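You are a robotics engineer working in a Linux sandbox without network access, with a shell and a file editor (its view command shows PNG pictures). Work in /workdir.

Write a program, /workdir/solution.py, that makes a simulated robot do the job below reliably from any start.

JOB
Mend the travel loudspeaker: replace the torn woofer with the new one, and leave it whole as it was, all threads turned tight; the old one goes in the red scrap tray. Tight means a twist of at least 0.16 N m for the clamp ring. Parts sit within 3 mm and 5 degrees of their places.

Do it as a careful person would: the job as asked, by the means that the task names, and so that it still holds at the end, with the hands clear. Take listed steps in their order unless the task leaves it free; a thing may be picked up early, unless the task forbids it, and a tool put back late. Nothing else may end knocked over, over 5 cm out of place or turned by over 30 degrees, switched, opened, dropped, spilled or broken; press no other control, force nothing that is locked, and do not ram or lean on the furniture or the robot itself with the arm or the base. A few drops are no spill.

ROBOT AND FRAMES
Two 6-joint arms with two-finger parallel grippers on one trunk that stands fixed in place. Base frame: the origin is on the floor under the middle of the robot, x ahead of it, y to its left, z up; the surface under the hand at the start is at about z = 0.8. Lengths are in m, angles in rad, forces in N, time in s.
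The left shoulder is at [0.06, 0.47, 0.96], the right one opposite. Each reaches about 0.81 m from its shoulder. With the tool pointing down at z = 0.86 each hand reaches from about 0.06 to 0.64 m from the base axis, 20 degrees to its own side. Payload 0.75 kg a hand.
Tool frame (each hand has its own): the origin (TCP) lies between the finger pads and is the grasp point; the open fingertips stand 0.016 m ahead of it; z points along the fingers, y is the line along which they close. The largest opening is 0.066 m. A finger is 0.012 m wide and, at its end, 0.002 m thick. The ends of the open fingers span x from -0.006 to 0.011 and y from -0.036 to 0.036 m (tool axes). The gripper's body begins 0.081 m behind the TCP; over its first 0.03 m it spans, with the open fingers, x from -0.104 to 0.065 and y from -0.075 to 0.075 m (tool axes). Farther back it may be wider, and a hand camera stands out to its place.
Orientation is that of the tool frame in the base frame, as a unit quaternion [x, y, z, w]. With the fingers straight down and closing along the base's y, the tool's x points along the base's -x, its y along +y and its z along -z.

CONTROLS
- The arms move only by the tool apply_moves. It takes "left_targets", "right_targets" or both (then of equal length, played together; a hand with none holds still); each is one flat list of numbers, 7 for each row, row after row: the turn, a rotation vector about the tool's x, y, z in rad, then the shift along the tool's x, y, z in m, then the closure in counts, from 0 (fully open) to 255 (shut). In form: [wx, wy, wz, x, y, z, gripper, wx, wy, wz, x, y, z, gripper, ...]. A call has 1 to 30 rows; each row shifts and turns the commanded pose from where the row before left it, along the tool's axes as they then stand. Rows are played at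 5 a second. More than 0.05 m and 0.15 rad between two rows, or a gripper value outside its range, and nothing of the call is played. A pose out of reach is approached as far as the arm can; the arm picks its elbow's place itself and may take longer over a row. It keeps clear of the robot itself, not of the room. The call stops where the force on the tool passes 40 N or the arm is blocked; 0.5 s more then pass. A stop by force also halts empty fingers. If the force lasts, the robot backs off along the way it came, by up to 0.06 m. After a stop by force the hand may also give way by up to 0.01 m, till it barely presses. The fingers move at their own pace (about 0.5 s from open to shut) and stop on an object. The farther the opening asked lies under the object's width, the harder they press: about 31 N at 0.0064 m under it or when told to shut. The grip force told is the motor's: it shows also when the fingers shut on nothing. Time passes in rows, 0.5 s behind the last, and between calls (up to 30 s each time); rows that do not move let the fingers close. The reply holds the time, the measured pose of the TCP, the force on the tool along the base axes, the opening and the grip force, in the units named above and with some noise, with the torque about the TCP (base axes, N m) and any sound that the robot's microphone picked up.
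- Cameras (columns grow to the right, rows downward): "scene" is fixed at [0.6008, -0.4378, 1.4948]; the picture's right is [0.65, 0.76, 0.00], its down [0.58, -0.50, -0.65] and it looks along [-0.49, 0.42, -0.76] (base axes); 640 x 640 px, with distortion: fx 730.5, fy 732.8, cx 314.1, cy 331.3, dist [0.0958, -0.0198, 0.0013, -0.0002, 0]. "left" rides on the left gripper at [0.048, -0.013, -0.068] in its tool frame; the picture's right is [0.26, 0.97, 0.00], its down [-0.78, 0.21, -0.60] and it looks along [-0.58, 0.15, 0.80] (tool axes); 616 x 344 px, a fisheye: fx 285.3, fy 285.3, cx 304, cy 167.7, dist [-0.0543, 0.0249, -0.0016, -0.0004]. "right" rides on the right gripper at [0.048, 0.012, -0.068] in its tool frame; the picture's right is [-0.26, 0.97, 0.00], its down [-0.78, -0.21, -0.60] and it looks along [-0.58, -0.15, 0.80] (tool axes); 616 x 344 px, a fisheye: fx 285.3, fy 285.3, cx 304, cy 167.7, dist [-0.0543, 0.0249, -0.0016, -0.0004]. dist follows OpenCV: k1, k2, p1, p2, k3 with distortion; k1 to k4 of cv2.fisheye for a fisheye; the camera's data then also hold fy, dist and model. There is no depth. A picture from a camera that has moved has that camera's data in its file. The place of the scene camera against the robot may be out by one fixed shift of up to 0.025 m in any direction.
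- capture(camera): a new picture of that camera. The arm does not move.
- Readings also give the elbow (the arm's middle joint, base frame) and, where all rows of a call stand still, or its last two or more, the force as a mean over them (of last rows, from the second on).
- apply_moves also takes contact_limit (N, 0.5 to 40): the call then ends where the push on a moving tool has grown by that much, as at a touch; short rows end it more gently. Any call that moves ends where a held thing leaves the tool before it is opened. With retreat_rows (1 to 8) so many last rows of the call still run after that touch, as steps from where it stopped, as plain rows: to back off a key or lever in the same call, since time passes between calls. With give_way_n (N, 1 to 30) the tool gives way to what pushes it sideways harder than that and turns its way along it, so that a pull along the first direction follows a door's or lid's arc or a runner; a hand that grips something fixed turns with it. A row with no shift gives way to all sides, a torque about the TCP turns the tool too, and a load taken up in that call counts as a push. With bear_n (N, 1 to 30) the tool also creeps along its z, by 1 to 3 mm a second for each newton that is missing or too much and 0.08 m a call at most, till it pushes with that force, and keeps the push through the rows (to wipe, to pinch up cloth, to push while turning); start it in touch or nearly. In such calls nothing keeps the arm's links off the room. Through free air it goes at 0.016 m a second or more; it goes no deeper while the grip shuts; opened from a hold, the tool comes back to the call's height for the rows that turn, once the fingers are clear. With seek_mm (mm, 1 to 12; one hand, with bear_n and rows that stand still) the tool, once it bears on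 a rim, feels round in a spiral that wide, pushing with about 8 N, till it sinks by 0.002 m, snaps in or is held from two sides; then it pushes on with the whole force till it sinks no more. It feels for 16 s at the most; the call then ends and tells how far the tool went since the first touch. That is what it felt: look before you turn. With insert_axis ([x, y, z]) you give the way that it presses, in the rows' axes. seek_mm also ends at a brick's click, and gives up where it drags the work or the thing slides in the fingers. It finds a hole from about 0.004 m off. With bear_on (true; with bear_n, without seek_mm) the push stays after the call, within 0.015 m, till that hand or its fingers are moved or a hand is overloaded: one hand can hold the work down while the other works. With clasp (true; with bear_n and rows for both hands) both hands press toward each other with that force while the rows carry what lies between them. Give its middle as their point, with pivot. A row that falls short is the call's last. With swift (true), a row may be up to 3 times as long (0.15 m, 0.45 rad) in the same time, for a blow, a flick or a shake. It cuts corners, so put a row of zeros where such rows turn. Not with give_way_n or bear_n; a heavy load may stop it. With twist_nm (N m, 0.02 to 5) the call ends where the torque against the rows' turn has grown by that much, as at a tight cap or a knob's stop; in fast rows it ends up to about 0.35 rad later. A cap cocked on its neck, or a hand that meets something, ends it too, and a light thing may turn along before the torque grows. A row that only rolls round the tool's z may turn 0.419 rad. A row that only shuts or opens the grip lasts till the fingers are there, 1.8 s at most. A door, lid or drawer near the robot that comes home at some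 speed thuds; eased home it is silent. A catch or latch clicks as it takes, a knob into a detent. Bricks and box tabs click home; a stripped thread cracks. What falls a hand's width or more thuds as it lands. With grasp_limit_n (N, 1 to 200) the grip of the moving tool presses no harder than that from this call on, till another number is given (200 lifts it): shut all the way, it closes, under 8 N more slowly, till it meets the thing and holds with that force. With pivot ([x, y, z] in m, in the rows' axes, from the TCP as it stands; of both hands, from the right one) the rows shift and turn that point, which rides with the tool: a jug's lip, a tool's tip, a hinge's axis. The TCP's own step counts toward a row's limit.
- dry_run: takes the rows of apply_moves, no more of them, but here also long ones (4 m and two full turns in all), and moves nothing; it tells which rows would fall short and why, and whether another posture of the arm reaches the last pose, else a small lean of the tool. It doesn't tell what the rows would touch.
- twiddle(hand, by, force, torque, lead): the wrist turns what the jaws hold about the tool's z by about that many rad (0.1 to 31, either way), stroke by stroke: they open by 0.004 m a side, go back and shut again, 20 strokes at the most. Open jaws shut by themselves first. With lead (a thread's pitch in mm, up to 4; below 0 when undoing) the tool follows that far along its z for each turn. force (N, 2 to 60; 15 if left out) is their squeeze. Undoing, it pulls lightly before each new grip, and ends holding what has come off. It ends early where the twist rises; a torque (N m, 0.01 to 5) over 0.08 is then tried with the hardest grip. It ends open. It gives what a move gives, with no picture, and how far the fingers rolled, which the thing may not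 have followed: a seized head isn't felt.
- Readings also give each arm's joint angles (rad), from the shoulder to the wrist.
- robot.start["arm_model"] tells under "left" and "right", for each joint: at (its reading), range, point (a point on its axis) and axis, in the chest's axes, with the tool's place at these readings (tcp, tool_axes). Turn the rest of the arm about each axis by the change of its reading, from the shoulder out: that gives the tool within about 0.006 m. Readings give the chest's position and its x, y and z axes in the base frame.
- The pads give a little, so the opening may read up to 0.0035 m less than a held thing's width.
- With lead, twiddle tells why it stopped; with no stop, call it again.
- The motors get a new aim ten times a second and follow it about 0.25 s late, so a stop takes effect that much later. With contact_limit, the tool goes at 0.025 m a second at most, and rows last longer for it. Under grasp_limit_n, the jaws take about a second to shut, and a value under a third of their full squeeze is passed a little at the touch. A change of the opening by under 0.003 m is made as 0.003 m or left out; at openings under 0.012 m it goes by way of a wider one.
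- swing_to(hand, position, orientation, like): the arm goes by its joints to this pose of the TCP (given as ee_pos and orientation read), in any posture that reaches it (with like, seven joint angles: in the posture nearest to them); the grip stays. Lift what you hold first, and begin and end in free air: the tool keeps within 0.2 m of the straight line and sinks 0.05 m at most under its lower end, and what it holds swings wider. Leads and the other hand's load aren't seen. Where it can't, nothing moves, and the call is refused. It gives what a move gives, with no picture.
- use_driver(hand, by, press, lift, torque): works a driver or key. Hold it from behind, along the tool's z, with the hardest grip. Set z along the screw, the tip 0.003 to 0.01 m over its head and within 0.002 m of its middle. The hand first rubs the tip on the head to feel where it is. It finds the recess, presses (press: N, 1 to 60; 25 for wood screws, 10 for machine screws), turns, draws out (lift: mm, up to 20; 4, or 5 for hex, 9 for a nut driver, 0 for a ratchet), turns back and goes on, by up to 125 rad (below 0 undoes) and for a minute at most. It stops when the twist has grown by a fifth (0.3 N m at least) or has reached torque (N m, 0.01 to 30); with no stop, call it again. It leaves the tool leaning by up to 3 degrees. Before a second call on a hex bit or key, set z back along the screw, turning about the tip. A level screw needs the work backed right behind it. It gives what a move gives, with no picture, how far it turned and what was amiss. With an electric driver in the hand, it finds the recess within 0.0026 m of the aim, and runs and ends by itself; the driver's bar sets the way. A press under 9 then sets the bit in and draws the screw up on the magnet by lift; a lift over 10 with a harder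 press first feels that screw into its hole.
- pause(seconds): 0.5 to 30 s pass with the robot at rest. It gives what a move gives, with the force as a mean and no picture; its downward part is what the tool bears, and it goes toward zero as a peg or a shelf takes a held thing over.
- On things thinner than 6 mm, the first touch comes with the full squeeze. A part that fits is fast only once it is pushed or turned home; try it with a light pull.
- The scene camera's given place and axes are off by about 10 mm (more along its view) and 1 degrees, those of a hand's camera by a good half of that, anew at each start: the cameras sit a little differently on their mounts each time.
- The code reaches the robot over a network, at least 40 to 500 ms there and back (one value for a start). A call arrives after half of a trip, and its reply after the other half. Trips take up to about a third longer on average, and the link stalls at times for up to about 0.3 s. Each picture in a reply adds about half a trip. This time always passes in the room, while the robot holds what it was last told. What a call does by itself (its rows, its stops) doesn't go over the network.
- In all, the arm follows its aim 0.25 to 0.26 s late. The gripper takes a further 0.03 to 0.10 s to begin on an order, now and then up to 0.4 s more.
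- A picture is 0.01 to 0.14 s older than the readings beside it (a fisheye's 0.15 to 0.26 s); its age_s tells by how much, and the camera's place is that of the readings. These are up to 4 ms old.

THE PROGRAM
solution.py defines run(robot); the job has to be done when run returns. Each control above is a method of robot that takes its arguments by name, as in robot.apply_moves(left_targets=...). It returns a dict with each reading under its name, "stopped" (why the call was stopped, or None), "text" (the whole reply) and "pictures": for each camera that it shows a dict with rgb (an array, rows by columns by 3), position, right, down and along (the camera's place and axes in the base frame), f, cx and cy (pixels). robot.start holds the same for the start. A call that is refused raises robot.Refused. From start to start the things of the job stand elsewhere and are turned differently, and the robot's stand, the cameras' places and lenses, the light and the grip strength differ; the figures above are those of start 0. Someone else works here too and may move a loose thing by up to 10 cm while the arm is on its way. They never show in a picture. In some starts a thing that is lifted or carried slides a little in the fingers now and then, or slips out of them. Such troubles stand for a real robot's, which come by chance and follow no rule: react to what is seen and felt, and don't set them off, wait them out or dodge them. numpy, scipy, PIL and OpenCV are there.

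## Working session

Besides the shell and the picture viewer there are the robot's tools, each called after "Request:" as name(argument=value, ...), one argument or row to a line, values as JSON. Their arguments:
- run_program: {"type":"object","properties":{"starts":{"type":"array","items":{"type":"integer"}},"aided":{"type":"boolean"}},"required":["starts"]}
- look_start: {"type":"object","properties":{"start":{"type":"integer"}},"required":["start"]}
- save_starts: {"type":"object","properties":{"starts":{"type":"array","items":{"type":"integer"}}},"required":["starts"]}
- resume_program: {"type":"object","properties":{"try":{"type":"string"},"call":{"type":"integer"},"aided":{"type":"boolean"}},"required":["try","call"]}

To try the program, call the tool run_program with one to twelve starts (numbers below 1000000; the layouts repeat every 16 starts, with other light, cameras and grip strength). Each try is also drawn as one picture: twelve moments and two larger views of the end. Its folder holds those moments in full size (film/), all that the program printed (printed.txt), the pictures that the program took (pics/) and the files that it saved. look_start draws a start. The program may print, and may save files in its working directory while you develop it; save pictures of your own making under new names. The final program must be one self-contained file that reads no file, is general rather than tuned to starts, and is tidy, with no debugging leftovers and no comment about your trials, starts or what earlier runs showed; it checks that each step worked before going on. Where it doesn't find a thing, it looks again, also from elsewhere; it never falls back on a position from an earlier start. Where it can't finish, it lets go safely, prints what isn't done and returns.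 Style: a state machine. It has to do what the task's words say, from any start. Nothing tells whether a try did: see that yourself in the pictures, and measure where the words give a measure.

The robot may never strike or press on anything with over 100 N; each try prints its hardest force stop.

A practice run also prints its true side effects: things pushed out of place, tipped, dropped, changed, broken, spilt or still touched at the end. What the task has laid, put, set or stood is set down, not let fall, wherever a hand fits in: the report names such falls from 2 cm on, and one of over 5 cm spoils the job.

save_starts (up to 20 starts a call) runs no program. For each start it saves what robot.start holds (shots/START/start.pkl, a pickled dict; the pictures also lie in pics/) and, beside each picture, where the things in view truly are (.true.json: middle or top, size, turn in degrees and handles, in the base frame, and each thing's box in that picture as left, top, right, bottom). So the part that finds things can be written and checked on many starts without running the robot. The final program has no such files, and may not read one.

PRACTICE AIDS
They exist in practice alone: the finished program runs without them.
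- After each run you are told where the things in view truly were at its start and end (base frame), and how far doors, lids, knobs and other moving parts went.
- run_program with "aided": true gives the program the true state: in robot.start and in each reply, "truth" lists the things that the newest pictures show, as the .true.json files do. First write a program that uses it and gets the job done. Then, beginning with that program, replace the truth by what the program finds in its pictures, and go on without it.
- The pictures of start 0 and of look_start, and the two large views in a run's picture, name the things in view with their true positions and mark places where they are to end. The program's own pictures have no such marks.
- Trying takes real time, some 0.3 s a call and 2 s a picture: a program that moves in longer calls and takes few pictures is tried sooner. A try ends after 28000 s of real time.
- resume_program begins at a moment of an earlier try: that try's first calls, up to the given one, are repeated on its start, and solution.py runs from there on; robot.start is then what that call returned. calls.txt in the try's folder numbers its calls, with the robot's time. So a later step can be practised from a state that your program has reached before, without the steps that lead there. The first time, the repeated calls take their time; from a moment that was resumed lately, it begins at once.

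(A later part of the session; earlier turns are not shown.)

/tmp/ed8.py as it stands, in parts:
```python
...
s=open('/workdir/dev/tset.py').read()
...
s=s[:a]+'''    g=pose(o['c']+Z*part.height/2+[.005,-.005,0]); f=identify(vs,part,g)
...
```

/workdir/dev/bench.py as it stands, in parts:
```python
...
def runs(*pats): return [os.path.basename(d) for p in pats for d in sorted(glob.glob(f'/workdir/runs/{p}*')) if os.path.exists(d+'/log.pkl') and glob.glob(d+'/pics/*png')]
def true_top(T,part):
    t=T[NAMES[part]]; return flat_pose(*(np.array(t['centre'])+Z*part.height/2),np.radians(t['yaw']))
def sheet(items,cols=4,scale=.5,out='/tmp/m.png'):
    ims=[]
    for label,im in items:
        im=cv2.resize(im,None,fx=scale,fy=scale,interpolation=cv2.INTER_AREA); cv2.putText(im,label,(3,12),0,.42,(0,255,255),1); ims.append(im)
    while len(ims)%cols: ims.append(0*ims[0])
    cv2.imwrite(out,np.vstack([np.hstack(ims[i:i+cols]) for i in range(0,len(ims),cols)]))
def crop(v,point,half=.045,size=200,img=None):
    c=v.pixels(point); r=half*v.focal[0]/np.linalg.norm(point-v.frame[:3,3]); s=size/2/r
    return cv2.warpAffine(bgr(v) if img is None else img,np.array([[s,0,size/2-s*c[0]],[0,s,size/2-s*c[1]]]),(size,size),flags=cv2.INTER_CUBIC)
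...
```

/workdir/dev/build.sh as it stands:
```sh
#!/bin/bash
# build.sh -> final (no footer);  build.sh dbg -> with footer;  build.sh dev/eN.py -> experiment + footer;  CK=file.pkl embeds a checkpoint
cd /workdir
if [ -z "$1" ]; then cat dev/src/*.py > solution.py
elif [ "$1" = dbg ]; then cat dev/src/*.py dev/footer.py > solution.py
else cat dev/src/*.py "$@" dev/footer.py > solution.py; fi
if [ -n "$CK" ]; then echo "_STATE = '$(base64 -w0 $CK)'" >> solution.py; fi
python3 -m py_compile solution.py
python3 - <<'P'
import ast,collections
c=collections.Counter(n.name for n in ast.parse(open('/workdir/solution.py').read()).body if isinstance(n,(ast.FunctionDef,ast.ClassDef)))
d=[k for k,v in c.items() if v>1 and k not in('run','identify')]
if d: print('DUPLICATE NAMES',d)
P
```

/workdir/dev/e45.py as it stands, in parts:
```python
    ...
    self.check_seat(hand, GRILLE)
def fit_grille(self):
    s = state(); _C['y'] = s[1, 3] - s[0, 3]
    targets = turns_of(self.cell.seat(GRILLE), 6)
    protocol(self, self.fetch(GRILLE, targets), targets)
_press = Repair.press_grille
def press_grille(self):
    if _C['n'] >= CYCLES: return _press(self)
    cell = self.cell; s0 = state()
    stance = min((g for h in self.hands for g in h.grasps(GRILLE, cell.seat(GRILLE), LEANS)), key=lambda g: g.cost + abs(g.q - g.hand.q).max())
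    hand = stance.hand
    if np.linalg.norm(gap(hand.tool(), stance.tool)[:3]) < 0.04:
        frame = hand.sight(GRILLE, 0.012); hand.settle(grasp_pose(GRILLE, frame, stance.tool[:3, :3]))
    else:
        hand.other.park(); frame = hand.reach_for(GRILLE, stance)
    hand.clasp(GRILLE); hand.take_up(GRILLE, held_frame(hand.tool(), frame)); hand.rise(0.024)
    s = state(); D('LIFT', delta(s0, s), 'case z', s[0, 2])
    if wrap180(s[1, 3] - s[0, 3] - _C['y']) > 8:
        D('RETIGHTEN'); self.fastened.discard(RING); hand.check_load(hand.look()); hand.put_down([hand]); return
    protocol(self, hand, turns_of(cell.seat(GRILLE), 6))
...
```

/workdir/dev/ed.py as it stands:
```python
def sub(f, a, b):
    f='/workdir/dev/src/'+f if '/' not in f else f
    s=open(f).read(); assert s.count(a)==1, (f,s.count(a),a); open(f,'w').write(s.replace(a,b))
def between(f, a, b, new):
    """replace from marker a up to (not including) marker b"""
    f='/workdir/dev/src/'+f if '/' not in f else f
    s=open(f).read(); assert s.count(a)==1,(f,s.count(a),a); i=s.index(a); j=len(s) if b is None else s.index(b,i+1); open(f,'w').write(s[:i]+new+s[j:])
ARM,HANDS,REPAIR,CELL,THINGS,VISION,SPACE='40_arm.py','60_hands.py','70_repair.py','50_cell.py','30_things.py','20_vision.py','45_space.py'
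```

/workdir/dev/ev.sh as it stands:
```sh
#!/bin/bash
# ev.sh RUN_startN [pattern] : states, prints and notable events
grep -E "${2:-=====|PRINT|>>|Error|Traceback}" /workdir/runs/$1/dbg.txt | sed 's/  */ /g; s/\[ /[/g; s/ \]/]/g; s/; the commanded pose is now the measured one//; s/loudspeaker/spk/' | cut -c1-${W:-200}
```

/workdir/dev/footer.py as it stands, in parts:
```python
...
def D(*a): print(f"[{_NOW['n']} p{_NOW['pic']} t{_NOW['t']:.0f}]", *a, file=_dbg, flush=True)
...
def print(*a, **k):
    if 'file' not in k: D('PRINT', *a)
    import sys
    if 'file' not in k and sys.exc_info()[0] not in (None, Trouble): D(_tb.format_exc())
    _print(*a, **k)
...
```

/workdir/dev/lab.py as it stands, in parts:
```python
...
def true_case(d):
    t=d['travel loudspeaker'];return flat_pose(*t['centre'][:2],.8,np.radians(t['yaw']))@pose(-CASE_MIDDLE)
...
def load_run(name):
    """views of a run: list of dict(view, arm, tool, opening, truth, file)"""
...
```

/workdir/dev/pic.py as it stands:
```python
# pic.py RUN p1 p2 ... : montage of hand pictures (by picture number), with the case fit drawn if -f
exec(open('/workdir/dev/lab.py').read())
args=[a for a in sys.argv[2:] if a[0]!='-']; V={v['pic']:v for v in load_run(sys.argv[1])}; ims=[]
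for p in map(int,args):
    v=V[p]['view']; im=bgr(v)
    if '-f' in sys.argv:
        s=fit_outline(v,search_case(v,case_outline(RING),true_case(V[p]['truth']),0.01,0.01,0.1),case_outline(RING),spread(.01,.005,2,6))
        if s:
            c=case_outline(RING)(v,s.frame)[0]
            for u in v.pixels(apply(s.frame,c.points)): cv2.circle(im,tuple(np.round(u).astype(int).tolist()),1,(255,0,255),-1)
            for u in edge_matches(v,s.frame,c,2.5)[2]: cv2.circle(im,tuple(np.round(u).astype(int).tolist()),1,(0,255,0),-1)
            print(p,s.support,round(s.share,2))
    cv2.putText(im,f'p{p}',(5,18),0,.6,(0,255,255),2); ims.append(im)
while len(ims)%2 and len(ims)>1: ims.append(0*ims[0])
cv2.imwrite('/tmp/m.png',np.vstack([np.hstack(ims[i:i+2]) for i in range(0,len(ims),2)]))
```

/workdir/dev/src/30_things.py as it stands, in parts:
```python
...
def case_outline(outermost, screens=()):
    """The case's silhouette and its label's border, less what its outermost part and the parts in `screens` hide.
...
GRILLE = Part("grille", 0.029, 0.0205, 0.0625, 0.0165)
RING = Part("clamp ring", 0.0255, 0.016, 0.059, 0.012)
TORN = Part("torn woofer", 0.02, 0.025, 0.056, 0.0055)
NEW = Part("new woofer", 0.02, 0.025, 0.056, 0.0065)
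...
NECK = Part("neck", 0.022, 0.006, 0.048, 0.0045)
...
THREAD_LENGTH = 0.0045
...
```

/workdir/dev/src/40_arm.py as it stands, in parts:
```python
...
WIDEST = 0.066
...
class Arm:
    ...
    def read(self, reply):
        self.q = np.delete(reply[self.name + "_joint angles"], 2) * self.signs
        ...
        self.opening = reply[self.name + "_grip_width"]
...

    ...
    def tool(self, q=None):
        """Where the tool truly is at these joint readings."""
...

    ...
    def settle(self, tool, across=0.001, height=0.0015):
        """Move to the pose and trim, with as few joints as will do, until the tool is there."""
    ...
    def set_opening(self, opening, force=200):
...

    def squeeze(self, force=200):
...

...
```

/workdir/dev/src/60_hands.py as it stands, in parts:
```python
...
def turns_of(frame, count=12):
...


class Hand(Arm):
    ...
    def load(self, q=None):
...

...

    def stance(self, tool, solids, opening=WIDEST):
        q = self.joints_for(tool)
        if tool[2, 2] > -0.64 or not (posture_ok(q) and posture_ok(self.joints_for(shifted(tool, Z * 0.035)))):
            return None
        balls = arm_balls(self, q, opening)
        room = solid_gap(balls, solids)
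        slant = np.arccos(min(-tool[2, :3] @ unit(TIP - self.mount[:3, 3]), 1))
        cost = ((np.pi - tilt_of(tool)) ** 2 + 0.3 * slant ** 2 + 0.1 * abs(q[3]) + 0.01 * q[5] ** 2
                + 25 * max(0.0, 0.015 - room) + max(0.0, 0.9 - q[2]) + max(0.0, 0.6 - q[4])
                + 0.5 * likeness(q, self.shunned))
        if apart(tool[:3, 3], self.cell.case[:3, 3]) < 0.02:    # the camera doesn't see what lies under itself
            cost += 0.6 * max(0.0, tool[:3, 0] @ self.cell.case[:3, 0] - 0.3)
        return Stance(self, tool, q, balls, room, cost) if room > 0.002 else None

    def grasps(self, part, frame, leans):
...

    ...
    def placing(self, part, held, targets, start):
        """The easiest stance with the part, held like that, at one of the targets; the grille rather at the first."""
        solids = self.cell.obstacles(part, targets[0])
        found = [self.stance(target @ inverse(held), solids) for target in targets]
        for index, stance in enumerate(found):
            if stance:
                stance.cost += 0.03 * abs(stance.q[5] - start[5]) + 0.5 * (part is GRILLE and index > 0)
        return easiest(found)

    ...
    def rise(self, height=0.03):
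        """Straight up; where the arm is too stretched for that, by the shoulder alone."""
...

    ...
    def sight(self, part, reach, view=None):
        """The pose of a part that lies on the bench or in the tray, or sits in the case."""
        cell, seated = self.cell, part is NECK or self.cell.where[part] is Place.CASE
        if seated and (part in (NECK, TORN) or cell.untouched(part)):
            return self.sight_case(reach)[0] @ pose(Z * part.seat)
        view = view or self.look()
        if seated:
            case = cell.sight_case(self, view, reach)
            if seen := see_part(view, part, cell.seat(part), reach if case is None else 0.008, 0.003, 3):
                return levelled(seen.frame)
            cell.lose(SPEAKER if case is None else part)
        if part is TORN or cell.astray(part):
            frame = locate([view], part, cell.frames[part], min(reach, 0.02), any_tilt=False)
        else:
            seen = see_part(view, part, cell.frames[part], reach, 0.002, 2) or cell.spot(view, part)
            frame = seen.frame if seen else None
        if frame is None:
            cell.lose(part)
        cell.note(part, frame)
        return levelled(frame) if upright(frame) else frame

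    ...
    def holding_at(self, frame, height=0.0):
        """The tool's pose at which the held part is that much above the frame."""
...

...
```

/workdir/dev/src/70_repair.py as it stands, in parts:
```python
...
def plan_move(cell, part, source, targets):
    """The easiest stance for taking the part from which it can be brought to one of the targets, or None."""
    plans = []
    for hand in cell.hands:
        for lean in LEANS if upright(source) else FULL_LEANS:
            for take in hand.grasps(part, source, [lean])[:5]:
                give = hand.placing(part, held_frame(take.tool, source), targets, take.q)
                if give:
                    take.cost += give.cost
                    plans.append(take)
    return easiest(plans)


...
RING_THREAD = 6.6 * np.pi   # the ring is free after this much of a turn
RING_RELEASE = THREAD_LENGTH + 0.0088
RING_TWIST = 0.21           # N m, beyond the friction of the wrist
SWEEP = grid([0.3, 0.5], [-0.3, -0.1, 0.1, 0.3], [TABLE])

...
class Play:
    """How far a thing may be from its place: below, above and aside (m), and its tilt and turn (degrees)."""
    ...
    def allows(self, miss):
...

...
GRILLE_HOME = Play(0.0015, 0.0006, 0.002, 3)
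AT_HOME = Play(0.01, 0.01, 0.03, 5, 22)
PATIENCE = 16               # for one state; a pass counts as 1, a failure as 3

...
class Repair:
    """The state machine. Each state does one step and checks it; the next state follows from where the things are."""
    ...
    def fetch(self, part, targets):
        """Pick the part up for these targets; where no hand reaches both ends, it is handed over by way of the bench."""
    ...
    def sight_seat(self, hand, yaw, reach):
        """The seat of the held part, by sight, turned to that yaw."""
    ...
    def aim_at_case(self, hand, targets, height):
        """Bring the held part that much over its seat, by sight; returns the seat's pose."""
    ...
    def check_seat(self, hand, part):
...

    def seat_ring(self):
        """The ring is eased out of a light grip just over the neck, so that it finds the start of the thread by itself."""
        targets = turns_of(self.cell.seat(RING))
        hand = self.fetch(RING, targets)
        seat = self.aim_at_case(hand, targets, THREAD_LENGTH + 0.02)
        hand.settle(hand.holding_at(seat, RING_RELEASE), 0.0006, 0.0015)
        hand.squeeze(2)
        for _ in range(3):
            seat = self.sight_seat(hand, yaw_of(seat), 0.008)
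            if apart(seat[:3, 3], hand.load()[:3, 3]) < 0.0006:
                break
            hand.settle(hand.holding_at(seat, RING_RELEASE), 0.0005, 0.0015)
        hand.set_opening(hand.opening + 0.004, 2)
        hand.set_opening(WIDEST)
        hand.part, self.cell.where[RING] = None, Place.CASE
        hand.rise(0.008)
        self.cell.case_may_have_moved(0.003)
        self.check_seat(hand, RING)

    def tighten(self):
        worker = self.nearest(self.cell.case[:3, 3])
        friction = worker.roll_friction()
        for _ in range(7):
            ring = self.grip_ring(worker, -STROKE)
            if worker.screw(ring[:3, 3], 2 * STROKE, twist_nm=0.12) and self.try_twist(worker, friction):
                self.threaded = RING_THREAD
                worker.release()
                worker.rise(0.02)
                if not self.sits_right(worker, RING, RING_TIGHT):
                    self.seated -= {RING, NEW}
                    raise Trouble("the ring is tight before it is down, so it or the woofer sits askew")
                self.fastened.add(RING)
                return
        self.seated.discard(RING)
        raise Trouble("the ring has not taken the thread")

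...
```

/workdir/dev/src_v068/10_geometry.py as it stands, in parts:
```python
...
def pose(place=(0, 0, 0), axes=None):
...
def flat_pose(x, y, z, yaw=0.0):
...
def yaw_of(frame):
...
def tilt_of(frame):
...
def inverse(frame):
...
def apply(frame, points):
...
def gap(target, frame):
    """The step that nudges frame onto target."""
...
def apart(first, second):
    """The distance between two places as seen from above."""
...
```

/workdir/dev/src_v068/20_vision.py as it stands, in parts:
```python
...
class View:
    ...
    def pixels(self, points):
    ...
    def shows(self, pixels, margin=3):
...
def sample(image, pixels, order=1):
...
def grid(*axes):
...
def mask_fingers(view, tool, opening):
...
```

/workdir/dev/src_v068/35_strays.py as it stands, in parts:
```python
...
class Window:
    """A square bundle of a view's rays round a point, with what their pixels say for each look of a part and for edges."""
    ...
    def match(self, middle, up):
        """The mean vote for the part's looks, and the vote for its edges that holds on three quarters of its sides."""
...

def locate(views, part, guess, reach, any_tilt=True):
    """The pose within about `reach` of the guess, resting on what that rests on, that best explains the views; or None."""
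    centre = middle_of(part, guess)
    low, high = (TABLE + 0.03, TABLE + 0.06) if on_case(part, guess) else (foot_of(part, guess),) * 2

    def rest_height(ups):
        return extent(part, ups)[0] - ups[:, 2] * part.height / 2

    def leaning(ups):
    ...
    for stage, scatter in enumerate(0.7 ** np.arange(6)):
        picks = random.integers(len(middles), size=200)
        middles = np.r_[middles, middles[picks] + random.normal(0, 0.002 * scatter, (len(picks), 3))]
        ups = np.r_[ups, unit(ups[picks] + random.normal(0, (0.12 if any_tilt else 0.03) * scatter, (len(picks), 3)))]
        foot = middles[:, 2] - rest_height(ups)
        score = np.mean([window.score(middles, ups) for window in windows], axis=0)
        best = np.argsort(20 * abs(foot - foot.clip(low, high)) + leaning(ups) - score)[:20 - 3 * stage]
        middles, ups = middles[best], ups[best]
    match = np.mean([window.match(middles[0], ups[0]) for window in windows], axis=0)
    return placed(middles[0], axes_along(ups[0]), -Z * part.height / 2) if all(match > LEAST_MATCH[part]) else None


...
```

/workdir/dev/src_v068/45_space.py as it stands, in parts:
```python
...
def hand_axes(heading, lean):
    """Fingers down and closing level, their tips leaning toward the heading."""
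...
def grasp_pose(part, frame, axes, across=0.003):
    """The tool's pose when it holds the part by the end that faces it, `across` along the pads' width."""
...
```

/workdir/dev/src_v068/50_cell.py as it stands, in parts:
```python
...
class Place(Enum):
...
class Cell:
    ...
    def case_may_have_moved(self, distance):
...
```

```bash
cd /workdir; python3 - <<'E'
exec(open('dev/ed.py').read())
between(REPAIR,'    def seat_ring(self):','    def tighten(self):','''    def ease_on(self, hand, seat, height):
        """Let the ring or grille slide out of a light grip just over the neck: it finds its seat best by itself."""
        part = hand.part
        hand.settle(hand.holding_at(seat, height), 0.0007, 0.0015)
        hand.squeeze(2)
        for _ in range(3):
            seat = self.sight_seat(hand, yaw_of(seat), 0.008)
            if apart(seat[:3, 3], hand.load()[:3, 3]) < 0.0007:
                break
            hand.settle(hand.holding_at(seat, height), 0.0005, 0.0015)
        hand.set_opening(hand.opening + 0.004, 2)
        hand.set_opening(WIDEST)
        hand.part, self.cell.where[part] = None, Place.CASE
        self.cell.case_may_have_moved(0.003)

    def seat_ring(self):
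        targets = turns_of(self.cell.seat(RING))
        hand = self.fetch(RING, targets)
        self.ease_on(hand, self.aim_at_case(hand, targets, THREAD_LENGTH + 0.02), THREAD_LENGTH + RELEASE_HEIGHT)
        hand.rise(0.008)
        self.check_seat(hand, RING)

''')
between(REPAIR,'    def fit_grille(self):','    def press_grille(self):','''    def fit_grille(self):
        """A jolt can loosen the ring, so that counts as tight only if the case has stood still."""
        cell = self.cell
        targets = turns_of(cell.seat(GRILLE), 6)
        hand = self.fetch(GRILLE, targets)
        self.ease_on(hand, self.aim_at_case(hand, targets, 0.025), RELEASE_HEIGHT)
        before = cell.case
        self.fastened.discard(RING)
        hand.rise(0.022)
        self.check_seat(hand, GRILLE)
        if STILL.allows(inverse(before) @ cell.case):
            self.fastened.add(RING)

''')
sub(REPAIR,'''RING_RELEASE = THREAD_LENGTH + 0.0088
''','')
sub(REPAIR,'''SWEEP = grid(''','''RELEASE_HEIGHT = 0.009
SWEEP = grid(''')
sub(REPAIR,'''AT_HOME = Play(0.01, 0.01, 0.03, 5, 22)
''','''STILL = Play(0.01, 0.01, 0.003, 5, 2)
AT_HOME = Play(0.01, 0.01, 0.03, 5, 22)
''')
E
W=200 dev/ev.sh 077_start25 '.' | awk '/FIT_GRILLE/{f=1} f' | head -12; python3 dev/pic.py 077_start25 66 67 68
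```

```text
[395 p62 t750] ===== FIT_GRILLE spk [490 74 824] y-95 t0 | grille [398 75 810] y0 t0 | ring [493 105 851] y9 t0 | torn [392 189 816] y-68 t0 | new [493 105 843] y22 t0
[402 p64 t761] settle left 3 [0.5 0.1 0.4 0.1 -0.3 -0.]
[408 p66 t773] PRINT set the grille on: the spk is not where it was
[412 p66 t779] ===== PUT_DOWN spk [490 74 824] y-95 t0 | grille [493 106 890] y-94 t0 | ring [493 105 851] y9 t0 | torn [392 189 816] y-68 t0 | new [493 105 843] y22 t0
[417 p67 t789] settle left 3 [0.4 -1.1 -1.9 0. -0. 0.1]
[422 p67 t798] ===== SEARCH spk [490 74 824] y-95 t0 | grille [396 76 810] y0 t0 | ring [493 105 851] y9 t0 | torn [392 189 816] y-68 t0 | new [493 105 843] y22 t0
[424 p68 t801] ===== FIT_GRILLE spk [490 74 824] y-95 t0 | grille [396 76 810] y0 t0 | ring [493 105 851] y9 t0 | torn [392 189 816] y-68 t0 | new [493 105 843] y22 t0
[433 p70 t816] settle left 5 [0.7 0.4 0.6 -0.1 -0.2 0.2]
[439 p72 t827] learn left 99 0.89 miss [1.1 -0.6 -0.1 -0.2 0.2 -0.4] rest [-0. -0. -0.1 -0.1 0.1 -0.] case [494.6 103.4] -95.4 err [0.3 -0.2 0.3 -1.5 -1.1 0.6] [-0.1 1. 0.5]
[439 p72 t827] seat grille [-2.8 1.3 36.2] w 0.0563
[445 p72 t836] settle left 6 [0.4 0.1 -0.9 0.1 -0.2 -0.2]
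[446 p73 t836] learn left 105 0.94 miss [0.2 -0. -0.4 -0.2 0.2 -0.1] rest [0.1 -0. -0.3 -0.2 0.1 -0.1] case [494.7 103.5] -95.4 err [0.3 -0.2 0.3 -1.5 -1.1 0.6] [-0.1 1. 0.5]
```

View /tmp/m.png

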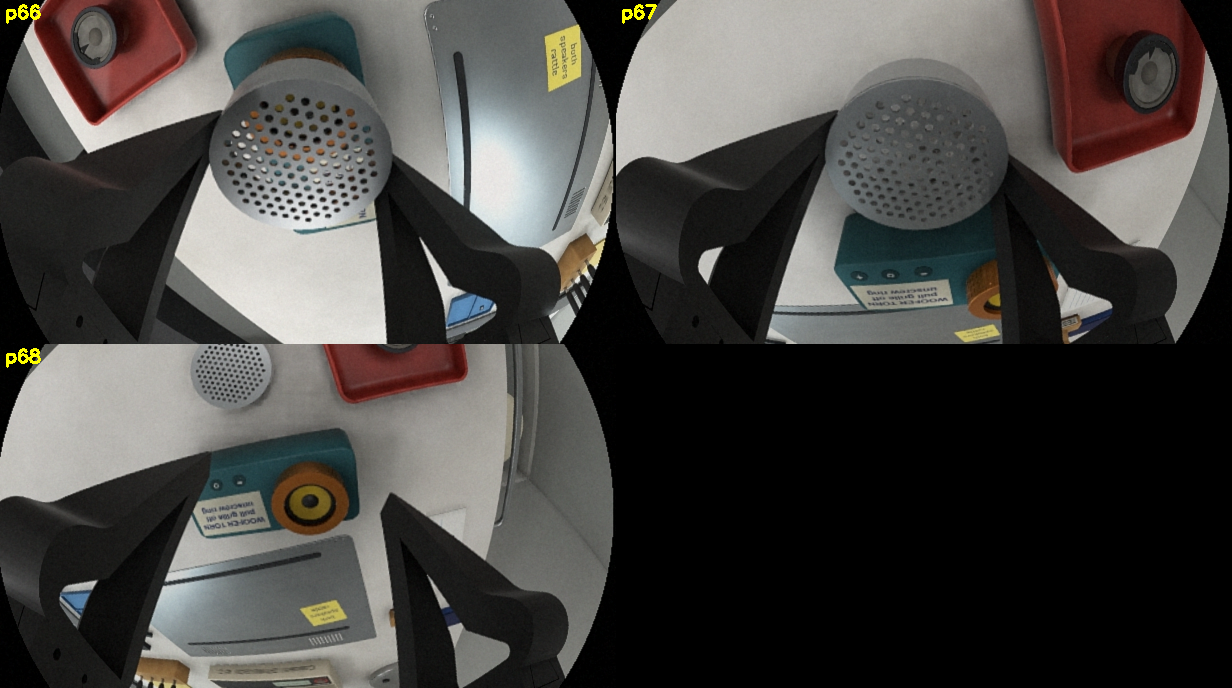

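```bash
cd /workdir; sed -n 140,293p dev/src/20_vision.py | grep -n -A22 'def mask_fingers'; cat > /tmp/vis.py <<'E'
exec(open('/workdir/dev/bench.py').read())
V=load_run('077_start25'); d=[x for x in V if x['pic']==66][0]; v=d['view']; mount=inverse(d['tool'])@v.frame
print(d['arm'], np.degrees(np.pi-tilt_of(d['tool'])), 'dot', d['tool'][:3,0]@true_case(d['truth'])[:3,0])
d2=[x for x in V if x['pic']==72][0]; print('2nd', d2['arm'], np.degrees(np.pi-tilt_of(d2['tool'])), 'dot', d2['tool'][:3,0]@true_case(d2['truth'])[:3,0])
case=flat_pose(.4,0,.8)
for part,outer,w,hs in((GRILLE,RING,.0562,(.033,.025,.009)),(RING,NEW,.0495,(.0325,.0135)),(NEW,NECK,.0385,(.031,))):
  for lean in (0,-15,15):
   for h in hs:
    row=[]
    for head in np.radians(np.arange(0,360,30)):
        top=case@pose(Z*(part.seat+h)); tool=grasp_pose(part,top,hand_axes(head,np.radians(lean)))
        v.frame=tool@mount; v.clear[:]=1; mask_fingers(v,tool,w)
        n=0
        for c in case_outline(outer,[(part,top)])(v,case)[:1]:
            px=v.pixels(apply(case,c.points)); n+=(v.shows(px)*(sample(v.clear,px)>.9)).sum()
        row.append(n)
    print(part.name[:6],lean,h,row if 0 else ' '.join(f'{x:4d}' for x in row))
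print('dot',' '.join(f'{hand_axes(h,0)[0,0]:.2f}' for h in np.radians(np.arange(0,360,30))))
E
python3 /tmp/vis.py
```

```text
138:def mask_fingers(view, tool, opening):
139-    for mirror in ([1, 1, 1], [1, -1, 1]):
140-        tips, roots = np.moveaxis(view.pixels(apply(tool, (FINGER_EDGES[1:] + Y * opening / 2) * mirror)), 1, 0)
141-        hull = cv2.convexHull(np.r_[tips, roots, 4 * roots - 3 * tips].astype(np.int32))
142-        cv2.fillConvexPoly(view.clear, hull, 0)
143-    view.clear = cv2.erode(view.clear, np.ones((5, 5)))
144-
145-
146-def find_mount(pictures, nominal, opening):
147-    """The camera's pose in the tool frame, from the black fingers against changing backgrounds."""
148-    view = View(pictures[0], nominal)
149-    view.grey = np.max([View(picture, nominal).grey for picture in pictures], axis=0)
150-    outline = finger_outline(opening)
151-    tool = search_outline(view, [pose()], outline, grid(*[span(0.022, 0.0015)] * 3), 0.0015)
152-    tool = search_outline(view, [tool], outline, grid(*[span(0.002, 0.0005)] * 3), 0.0008)
153-    seen = fit_outline(view, tool, outline, spread(0.01, 0.01, 0.6, 0.6))
154-    return inverse(seen.frame) @ nominal if seen and seen.share > 0.7 else None
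left 0.29876266685206304 dot -0.8693404955377032
2nd left 0.12302942114941814 dot -0.8593518732831772
grille 0 0.033   47   56   25  115  106   66   59   80  152  117   66   49
grille 0 0.025   88   63   25  109  107   67   59   81  152  116   64   65
grille 0 0.009  126   86   31   95  107   68   63   83  152  110   55   83
grille -15 0.033  129   85   71  116  136   84   74  108  178  130   56  102
grille -15 0.025  141   91   76  118  131   80   72  108  179  131   58  102
grille -15 0.009  171  114   84  121  120   75   68  105  183  134   70  112
grille 15 0.033   26    9  101  148   88   55   41   69  156  171   65   27
grille 15 0.025   26   12  101  144   94   57   49   76  161  171   60   24
grille 15 0.009   91   45   68  129  105   64   58   84  168  164   53   67
clamp  0 0.0325  108   65   64  129  109   73   67   83  158  131   74   73
clamp  0 0.0135  147   83   41  110  111   75   68   84  155  122   72   93
clamp  -15 0.0325  161  110   79  141  144   88   81  127  191  152   91  109
clamp  -15 0.0135  187  126   87  136  148   81   79  118  195  155  101  121
clamp  15 0.0325   33   19  113  160   93   66   50   73  161  188   72   47
clamp  15 0.0135  117   48  106  147  107   77   64   87  170  180   64   85
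new wo 0 0.031  132   72   79  149  115   87   75   89  164  149   85   98
new wo -15 0.031  176  120   96  164  164   96   91  134  207  171  124  125
new wo 15 0.031   96   33  129  169  100   75   61   81  170  197   84   89
dot -1.00 -0.87 -0.50 -0.00 0.50 0.87 1.00 0.87 0.50 0.00 -0.50 -0.87
```

```bash
cd /workdir; python3 - <<'E'
exec(open('dev/ed.py').read())
sub(HANDS,'def stance(self, tool, solids, opening=WIDEST):','def stance(self, tool, solids, opening=WIDEST, laden=False):')
sub(HANDS,'''        if apart(tool[:3, 3], self.cell.case[:3, 3]) < 0.02:    # the camera doesn't see what lies under itself
            cost += 0.6 * max(0.0, tool[:3, 0] @ self.cell.case[:3, 0] - 0.3)
''','''        if apart(tool[:3, 3], self.cell.case[:3, 3]) < 0.02:    # the case is hidden under the camera, and behind a load
            along = tool[:3, 0] @ self.cell.case[:3, 0]
            cost += 0.6 * max(0.0, along - 0.3, laden * (-1.5 * along - 0.35))
''')
sub(HANDS,'found = [self.stance(target @ inverse(held), solids) for target in targets]','found = [self.stance(target @ inverse(held), solids, laden=True) for target in targets]')
sub(REPAIR,'hand.grasps(part, source, [lean])[:5]','hand.grasps(part, source, [lean])[:8]')
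E
W=220 dev/ev.sh 079_start24 '.' | awk '/= CHECK/{f=1} f' | head -12; W=220 dev/ev.sh 068_start23 '.' | awk '/= CHECK/{f=1} f' | head -12;  W=220 dev/ev.sh 068_start24 '.' | awk '/= CHECK/{f=1} f' | head -5
```

```text
[790 p123 t1102] ===== CHECK spk [350 -56 824] y-18 t0 | grille [320 -46 852] y-26 t0 | ring [320 -46 851] y73 t0 | torn [292 189 816] y-120 t0 | new [320 -46 843] y77 t0
[793 p124 t1111] PRINT check the work: the torn woofer is not where it was
[797 p124 t1116] ===== SEARCH spk [350 -56 824] y-18 t0 | grille [320 -46 852] y-26 t0 | ring [320 -46 851] y73 t0 | torn [292 189 816] y-120 t0 | new [320 -46 843] y77 t0
[803 p127 t1127] identify torn woofer 2 [292. 192. 829.] (array([294.4, 190.3, 817.1]), 4) | [' torn [292 189 816] y-120 t0 ']
[803 p127 t1127] judge torn woofer [-103.5 213.8 -26.4] 3.7
[803 p127 t1127] ===== CHECK spk [350 -56 824] y-18 t0 | grille [320 -46 852] y-26 t0 | ring [320 -46 851] y73 t0 | torn [292 189 816] y-120 t0 | new [320 -46 843] y77 t0
[806 p128 t1138] PRINT The spk is mended.
[806 p128 t1138] ===== END spk [350 -56 824] y-18 t0 | grille [320 -46 852] y-26 t0 | ring [320 -46 851] y73 t0 | torn [292 189 816] y-120 t0 | new [320 -46 843] y77 t0
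[383 p62 t682] ===== CHECK spk [282 -80 824] y-51 t0 | grille [263 -55 852] y-52 t0 | ring [263 -55 851] y-39 t0 | torn [291 135 816] y-119 t0 | new [262 -55 843] y82 t0
[385 p63 t686] PRINT check the work: the torn woofer is not where it was
[389 p63 t691] ===== SEARCH spk [282 -80 824] y-51 t0 | grille [263 -55 852] y-52 t0 | ring [263 -55 851] y-39 t0 | torn [291 135 816] y-119 t0 | new [262 -55 843] y82 t0
[395 p66 t703] identify torn woofer 2 [292. 136. 829.] (array([294.4, 133.2, 816.5]), 1) | [' torn [291 135 816] y-119 t0 ']
[395 p66 t703] judge torn woofer [-130.4 141.9 -27.] 0.5
[395 p66 t703] ===== CHECK spk [282 -80 824] y-51 t0 | grille [263 -55 852] y-52 t0 | ring [263 -55 851] y-39 t0 | torn [291 135 816] y-119 t0 | new [262 -55 843] y82 t0
[398 p67 t716] PRINT The spk is mended.
[398 p67 t716] ===== END spk [282 -80 824] y-51 t0 | grille [263 -55 852] y-52 t0 | ring [263 -55 851] y-39 t0 | torn [291 135 816] y-119 t0 | new [262 -55 843] y82 t0
[374 p61 t578] ===== CHECK spk [356 -48 824] y-17 t0 | grille [327 -39 852] y-18 t0 | ring [327 -39 851] y83 t0 | torn [292 189 816] y-120 t0 | new [327 -38 843] y73 t0
[377 p62 t588] PRINT check the work: the torn woofer is not where it was
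[381 p62 t592] ===== SEARCH spk [356 -48 824] y-17 t0 | grille [327 -39 852] y-18 t0 | ring [327 -39 851] y83 t0 | torn [292 189 816] y-120 t0 | new [327 -38 843] y73 t0
[387 p65 t603] identify torn woofer 2 [292. 192. 829.] (array([295.8, 190.6, 816.6]), 4) | [' torn [292 189 816] y-120 t0 ']
[387 p65 t603] judge torn woofer [-100. 208.1 -26.9] 4.1
```

```bash
cd /workdir; cat > /tmp/torn.py <<'E'
exec(open('/workdir/dev/bench.py').read())
_m=Window.match
def m2(s,a,b):
    r=_m(s,a,b); global last; last=r; return r
Window.match=m2
items=[]
for run in runs('067','068','077','079'):
    V=load_run(run); d=V[-1]
    L=[x for x in V if 'torn woofer' in x['truth']]
    txt=open(f'/workdir/runs/{run}/dbg.txt').read().split('\n'); c=[l for l in txt if '= CHECK' in l]
    if not c: continue
    p=int(c[0].split()[1][1:])+1; d=[x for x in V if x['pic']==p]
    if not d or 'torn woofer' not in d[0]['truth']: continue
    d=d[0]; v=d['view']; g=true_top(d['truth'],TORN)
    f=locate([v],TORN,g,0.02,any_tilt=False)
    print(run,p,f is not None,np.round(last,2), None if f is None else gap(f,g)[:3]*1e3)
    items.append((f'{run[4:]} {last[0]:.2f} {last[1]:.2f}',crop(v,g[:3,3],0.06,150)))
sheet(items,8,1.0)
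E
python3 /tmp/torn.py | grep -v True
```

```text
Still running in the background as job /tmp/bash_jobs.1000/c9a843c54406 (pid 6020).
```

View /tmp/m.png

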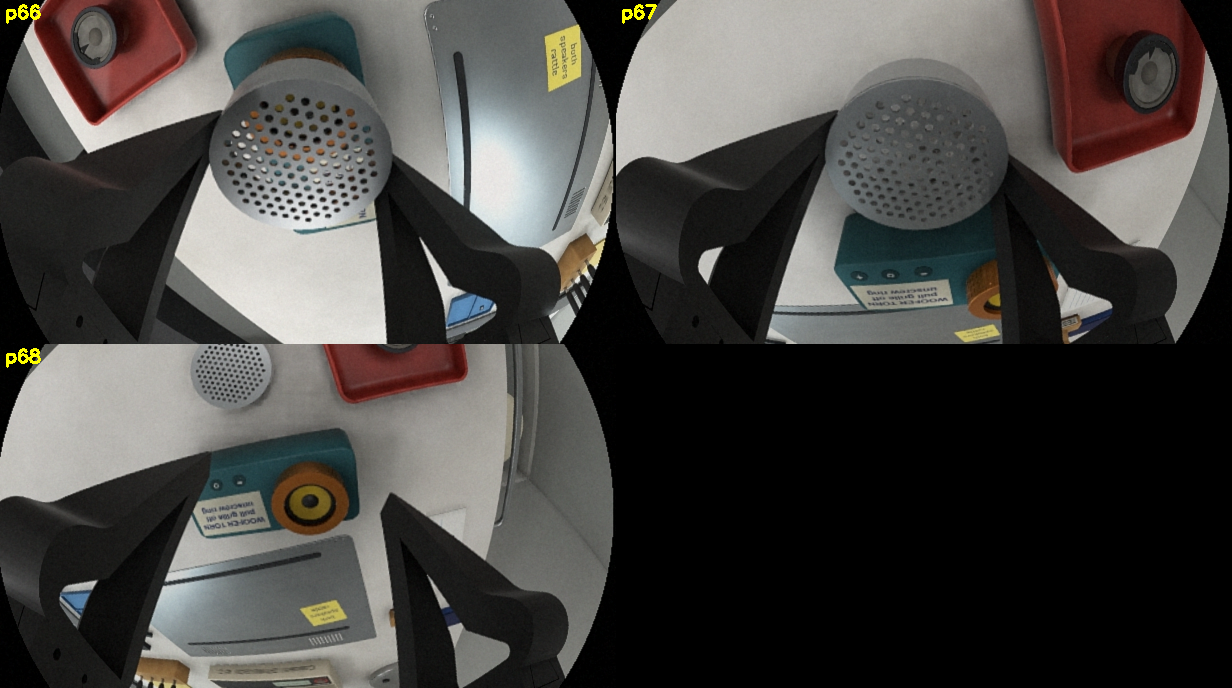

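```bash
cd /workdir; cat /tmp/bash_jobs.1000/c9a843c54406/stdout | tail; cat /tmp/bash_jobs.1000/c9a843c54406/stderr | tail -5; grep -n "laden" dev/src/*.py; grep -n "def ease_on" dev/src/*.py; free -m; du -sh runs
```

```text
dev/src/60_hands.py:56:    def stance(self, tool, solids, opening=WIDEST, laden=False):
dev/src/60_hands.py:68:            cost += 0.6 * max(0.0, along - 0.3, laden * (-1.5 * along - 0.35))
dev/src/60_hands.py:86:        found = [self.stance(target @ inverse(held), solids, laden=True) for target in targets]
dev/src/70_repair.py:518:    def ease_on(self, hand, seat, height):
               total        used        free      shared  buff/cache   available
Mem:            3984         245        3831          13          62        3738
Swap:              0           0           0
2.2G	runs
```

```bash
cd /workdir; rm -rf runs/079_start18/pics runs/079_start18/log.pkl; sed -i "s/runs('067','068','077','079')/runs('068','077','079_start24')/" /tmp/torn.py; timeout 400 python3 /tmp/torn.py
```

```text
068_start18 68 True [0.37 0.01] [ 6.71 -4.24  0.07]
068_start20 67 True [0.39 0.03] [ 3.33 -5.41  0.05]
068_start21 62 True [0.36 0.  ] [ 2.85  0.45 -0.01]
068_start23 63 True [ 0.36 -0.02] [ 3.06 -1.21 -0.02]
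068_start24 62 False [ 0.32 -0.13] None
068_start25 79 True [ 0.38 -0.01] [ 2.98 -3.29 -0.15]
068_start26 62 True [0.38 0.03] [ 4.38 -1.43  0.07]
068_start27 61 True [0.39 0.06] [8.95 2.38 0.37]
068_start28 61 True [0.38 0.1 ] [ 1.41 -4.06  1.04]
077_start18 64 True [0.39 0.04] [ 7.26 -4.98 -0.03]
077_start22 69 True [0.37 0.03] [ 3.52 -1.17  0.35]
077_start25 77 True [0.39 0.09] [ 2. -2. -0.]
077_start29 66 True [0.39 0.04] [-2.35  2.97  0.  ]
079_start24 124 True [ 0.34 -0.  ] [ 2.45  1.94 -0.07]
```

View /tmp/m.png

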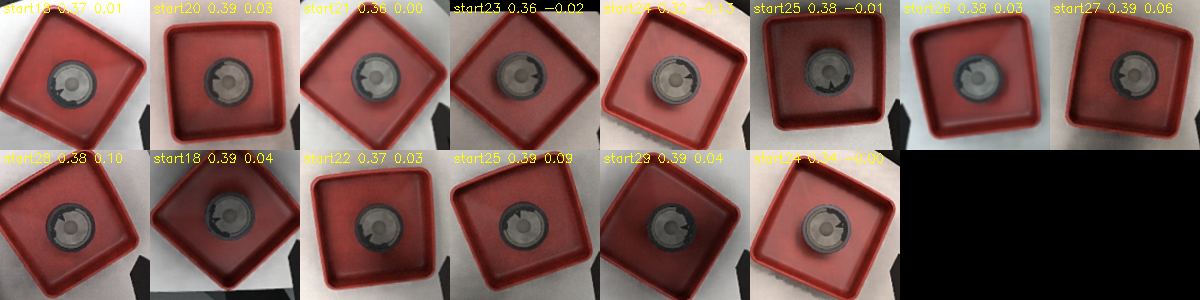

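```bash
cd /workdir; python3 - <<'E'
exec(open('dev/ed.py').read())
S='35_strays.py'
sub(S,'def locate(views, part, guess, reach, any_tilt=True):','def locate(views, part, guess, reach, any_tilt=True, edge_slack=0.0):')
sub(S,'''    match = np.mean([window.match(middles[0], ups[0]) for window in windows], axis=0)
''','''    match = np.mean([window.match(middles[0], ups[0]) for window in windows], axis=0) + [0.0, edge_slack]
''')
sub(HANDS,'''            frame = locate([view], part, cell.frames[part], min(reach, 0.02), any_tilt=False)
''','''            slack = 0.2 * (cell.where[part] is Place.TRAY)      # against the red, its colours are proof enough
            frame = locate([view], part, cell.frames[part], min(reach, 0.02), any_tilt=False, edge_slack=slack)
''')
E
cat >> dev/footer.py <<'E'
_fit = Repair.fit_grille
def _fit2(s):
    _fit(s); D('after fit', [p.name for p in s.fastened])
Repair.fit_grille = _fit2
E
dev/build.sh dbg
```

```text
(no output)
```

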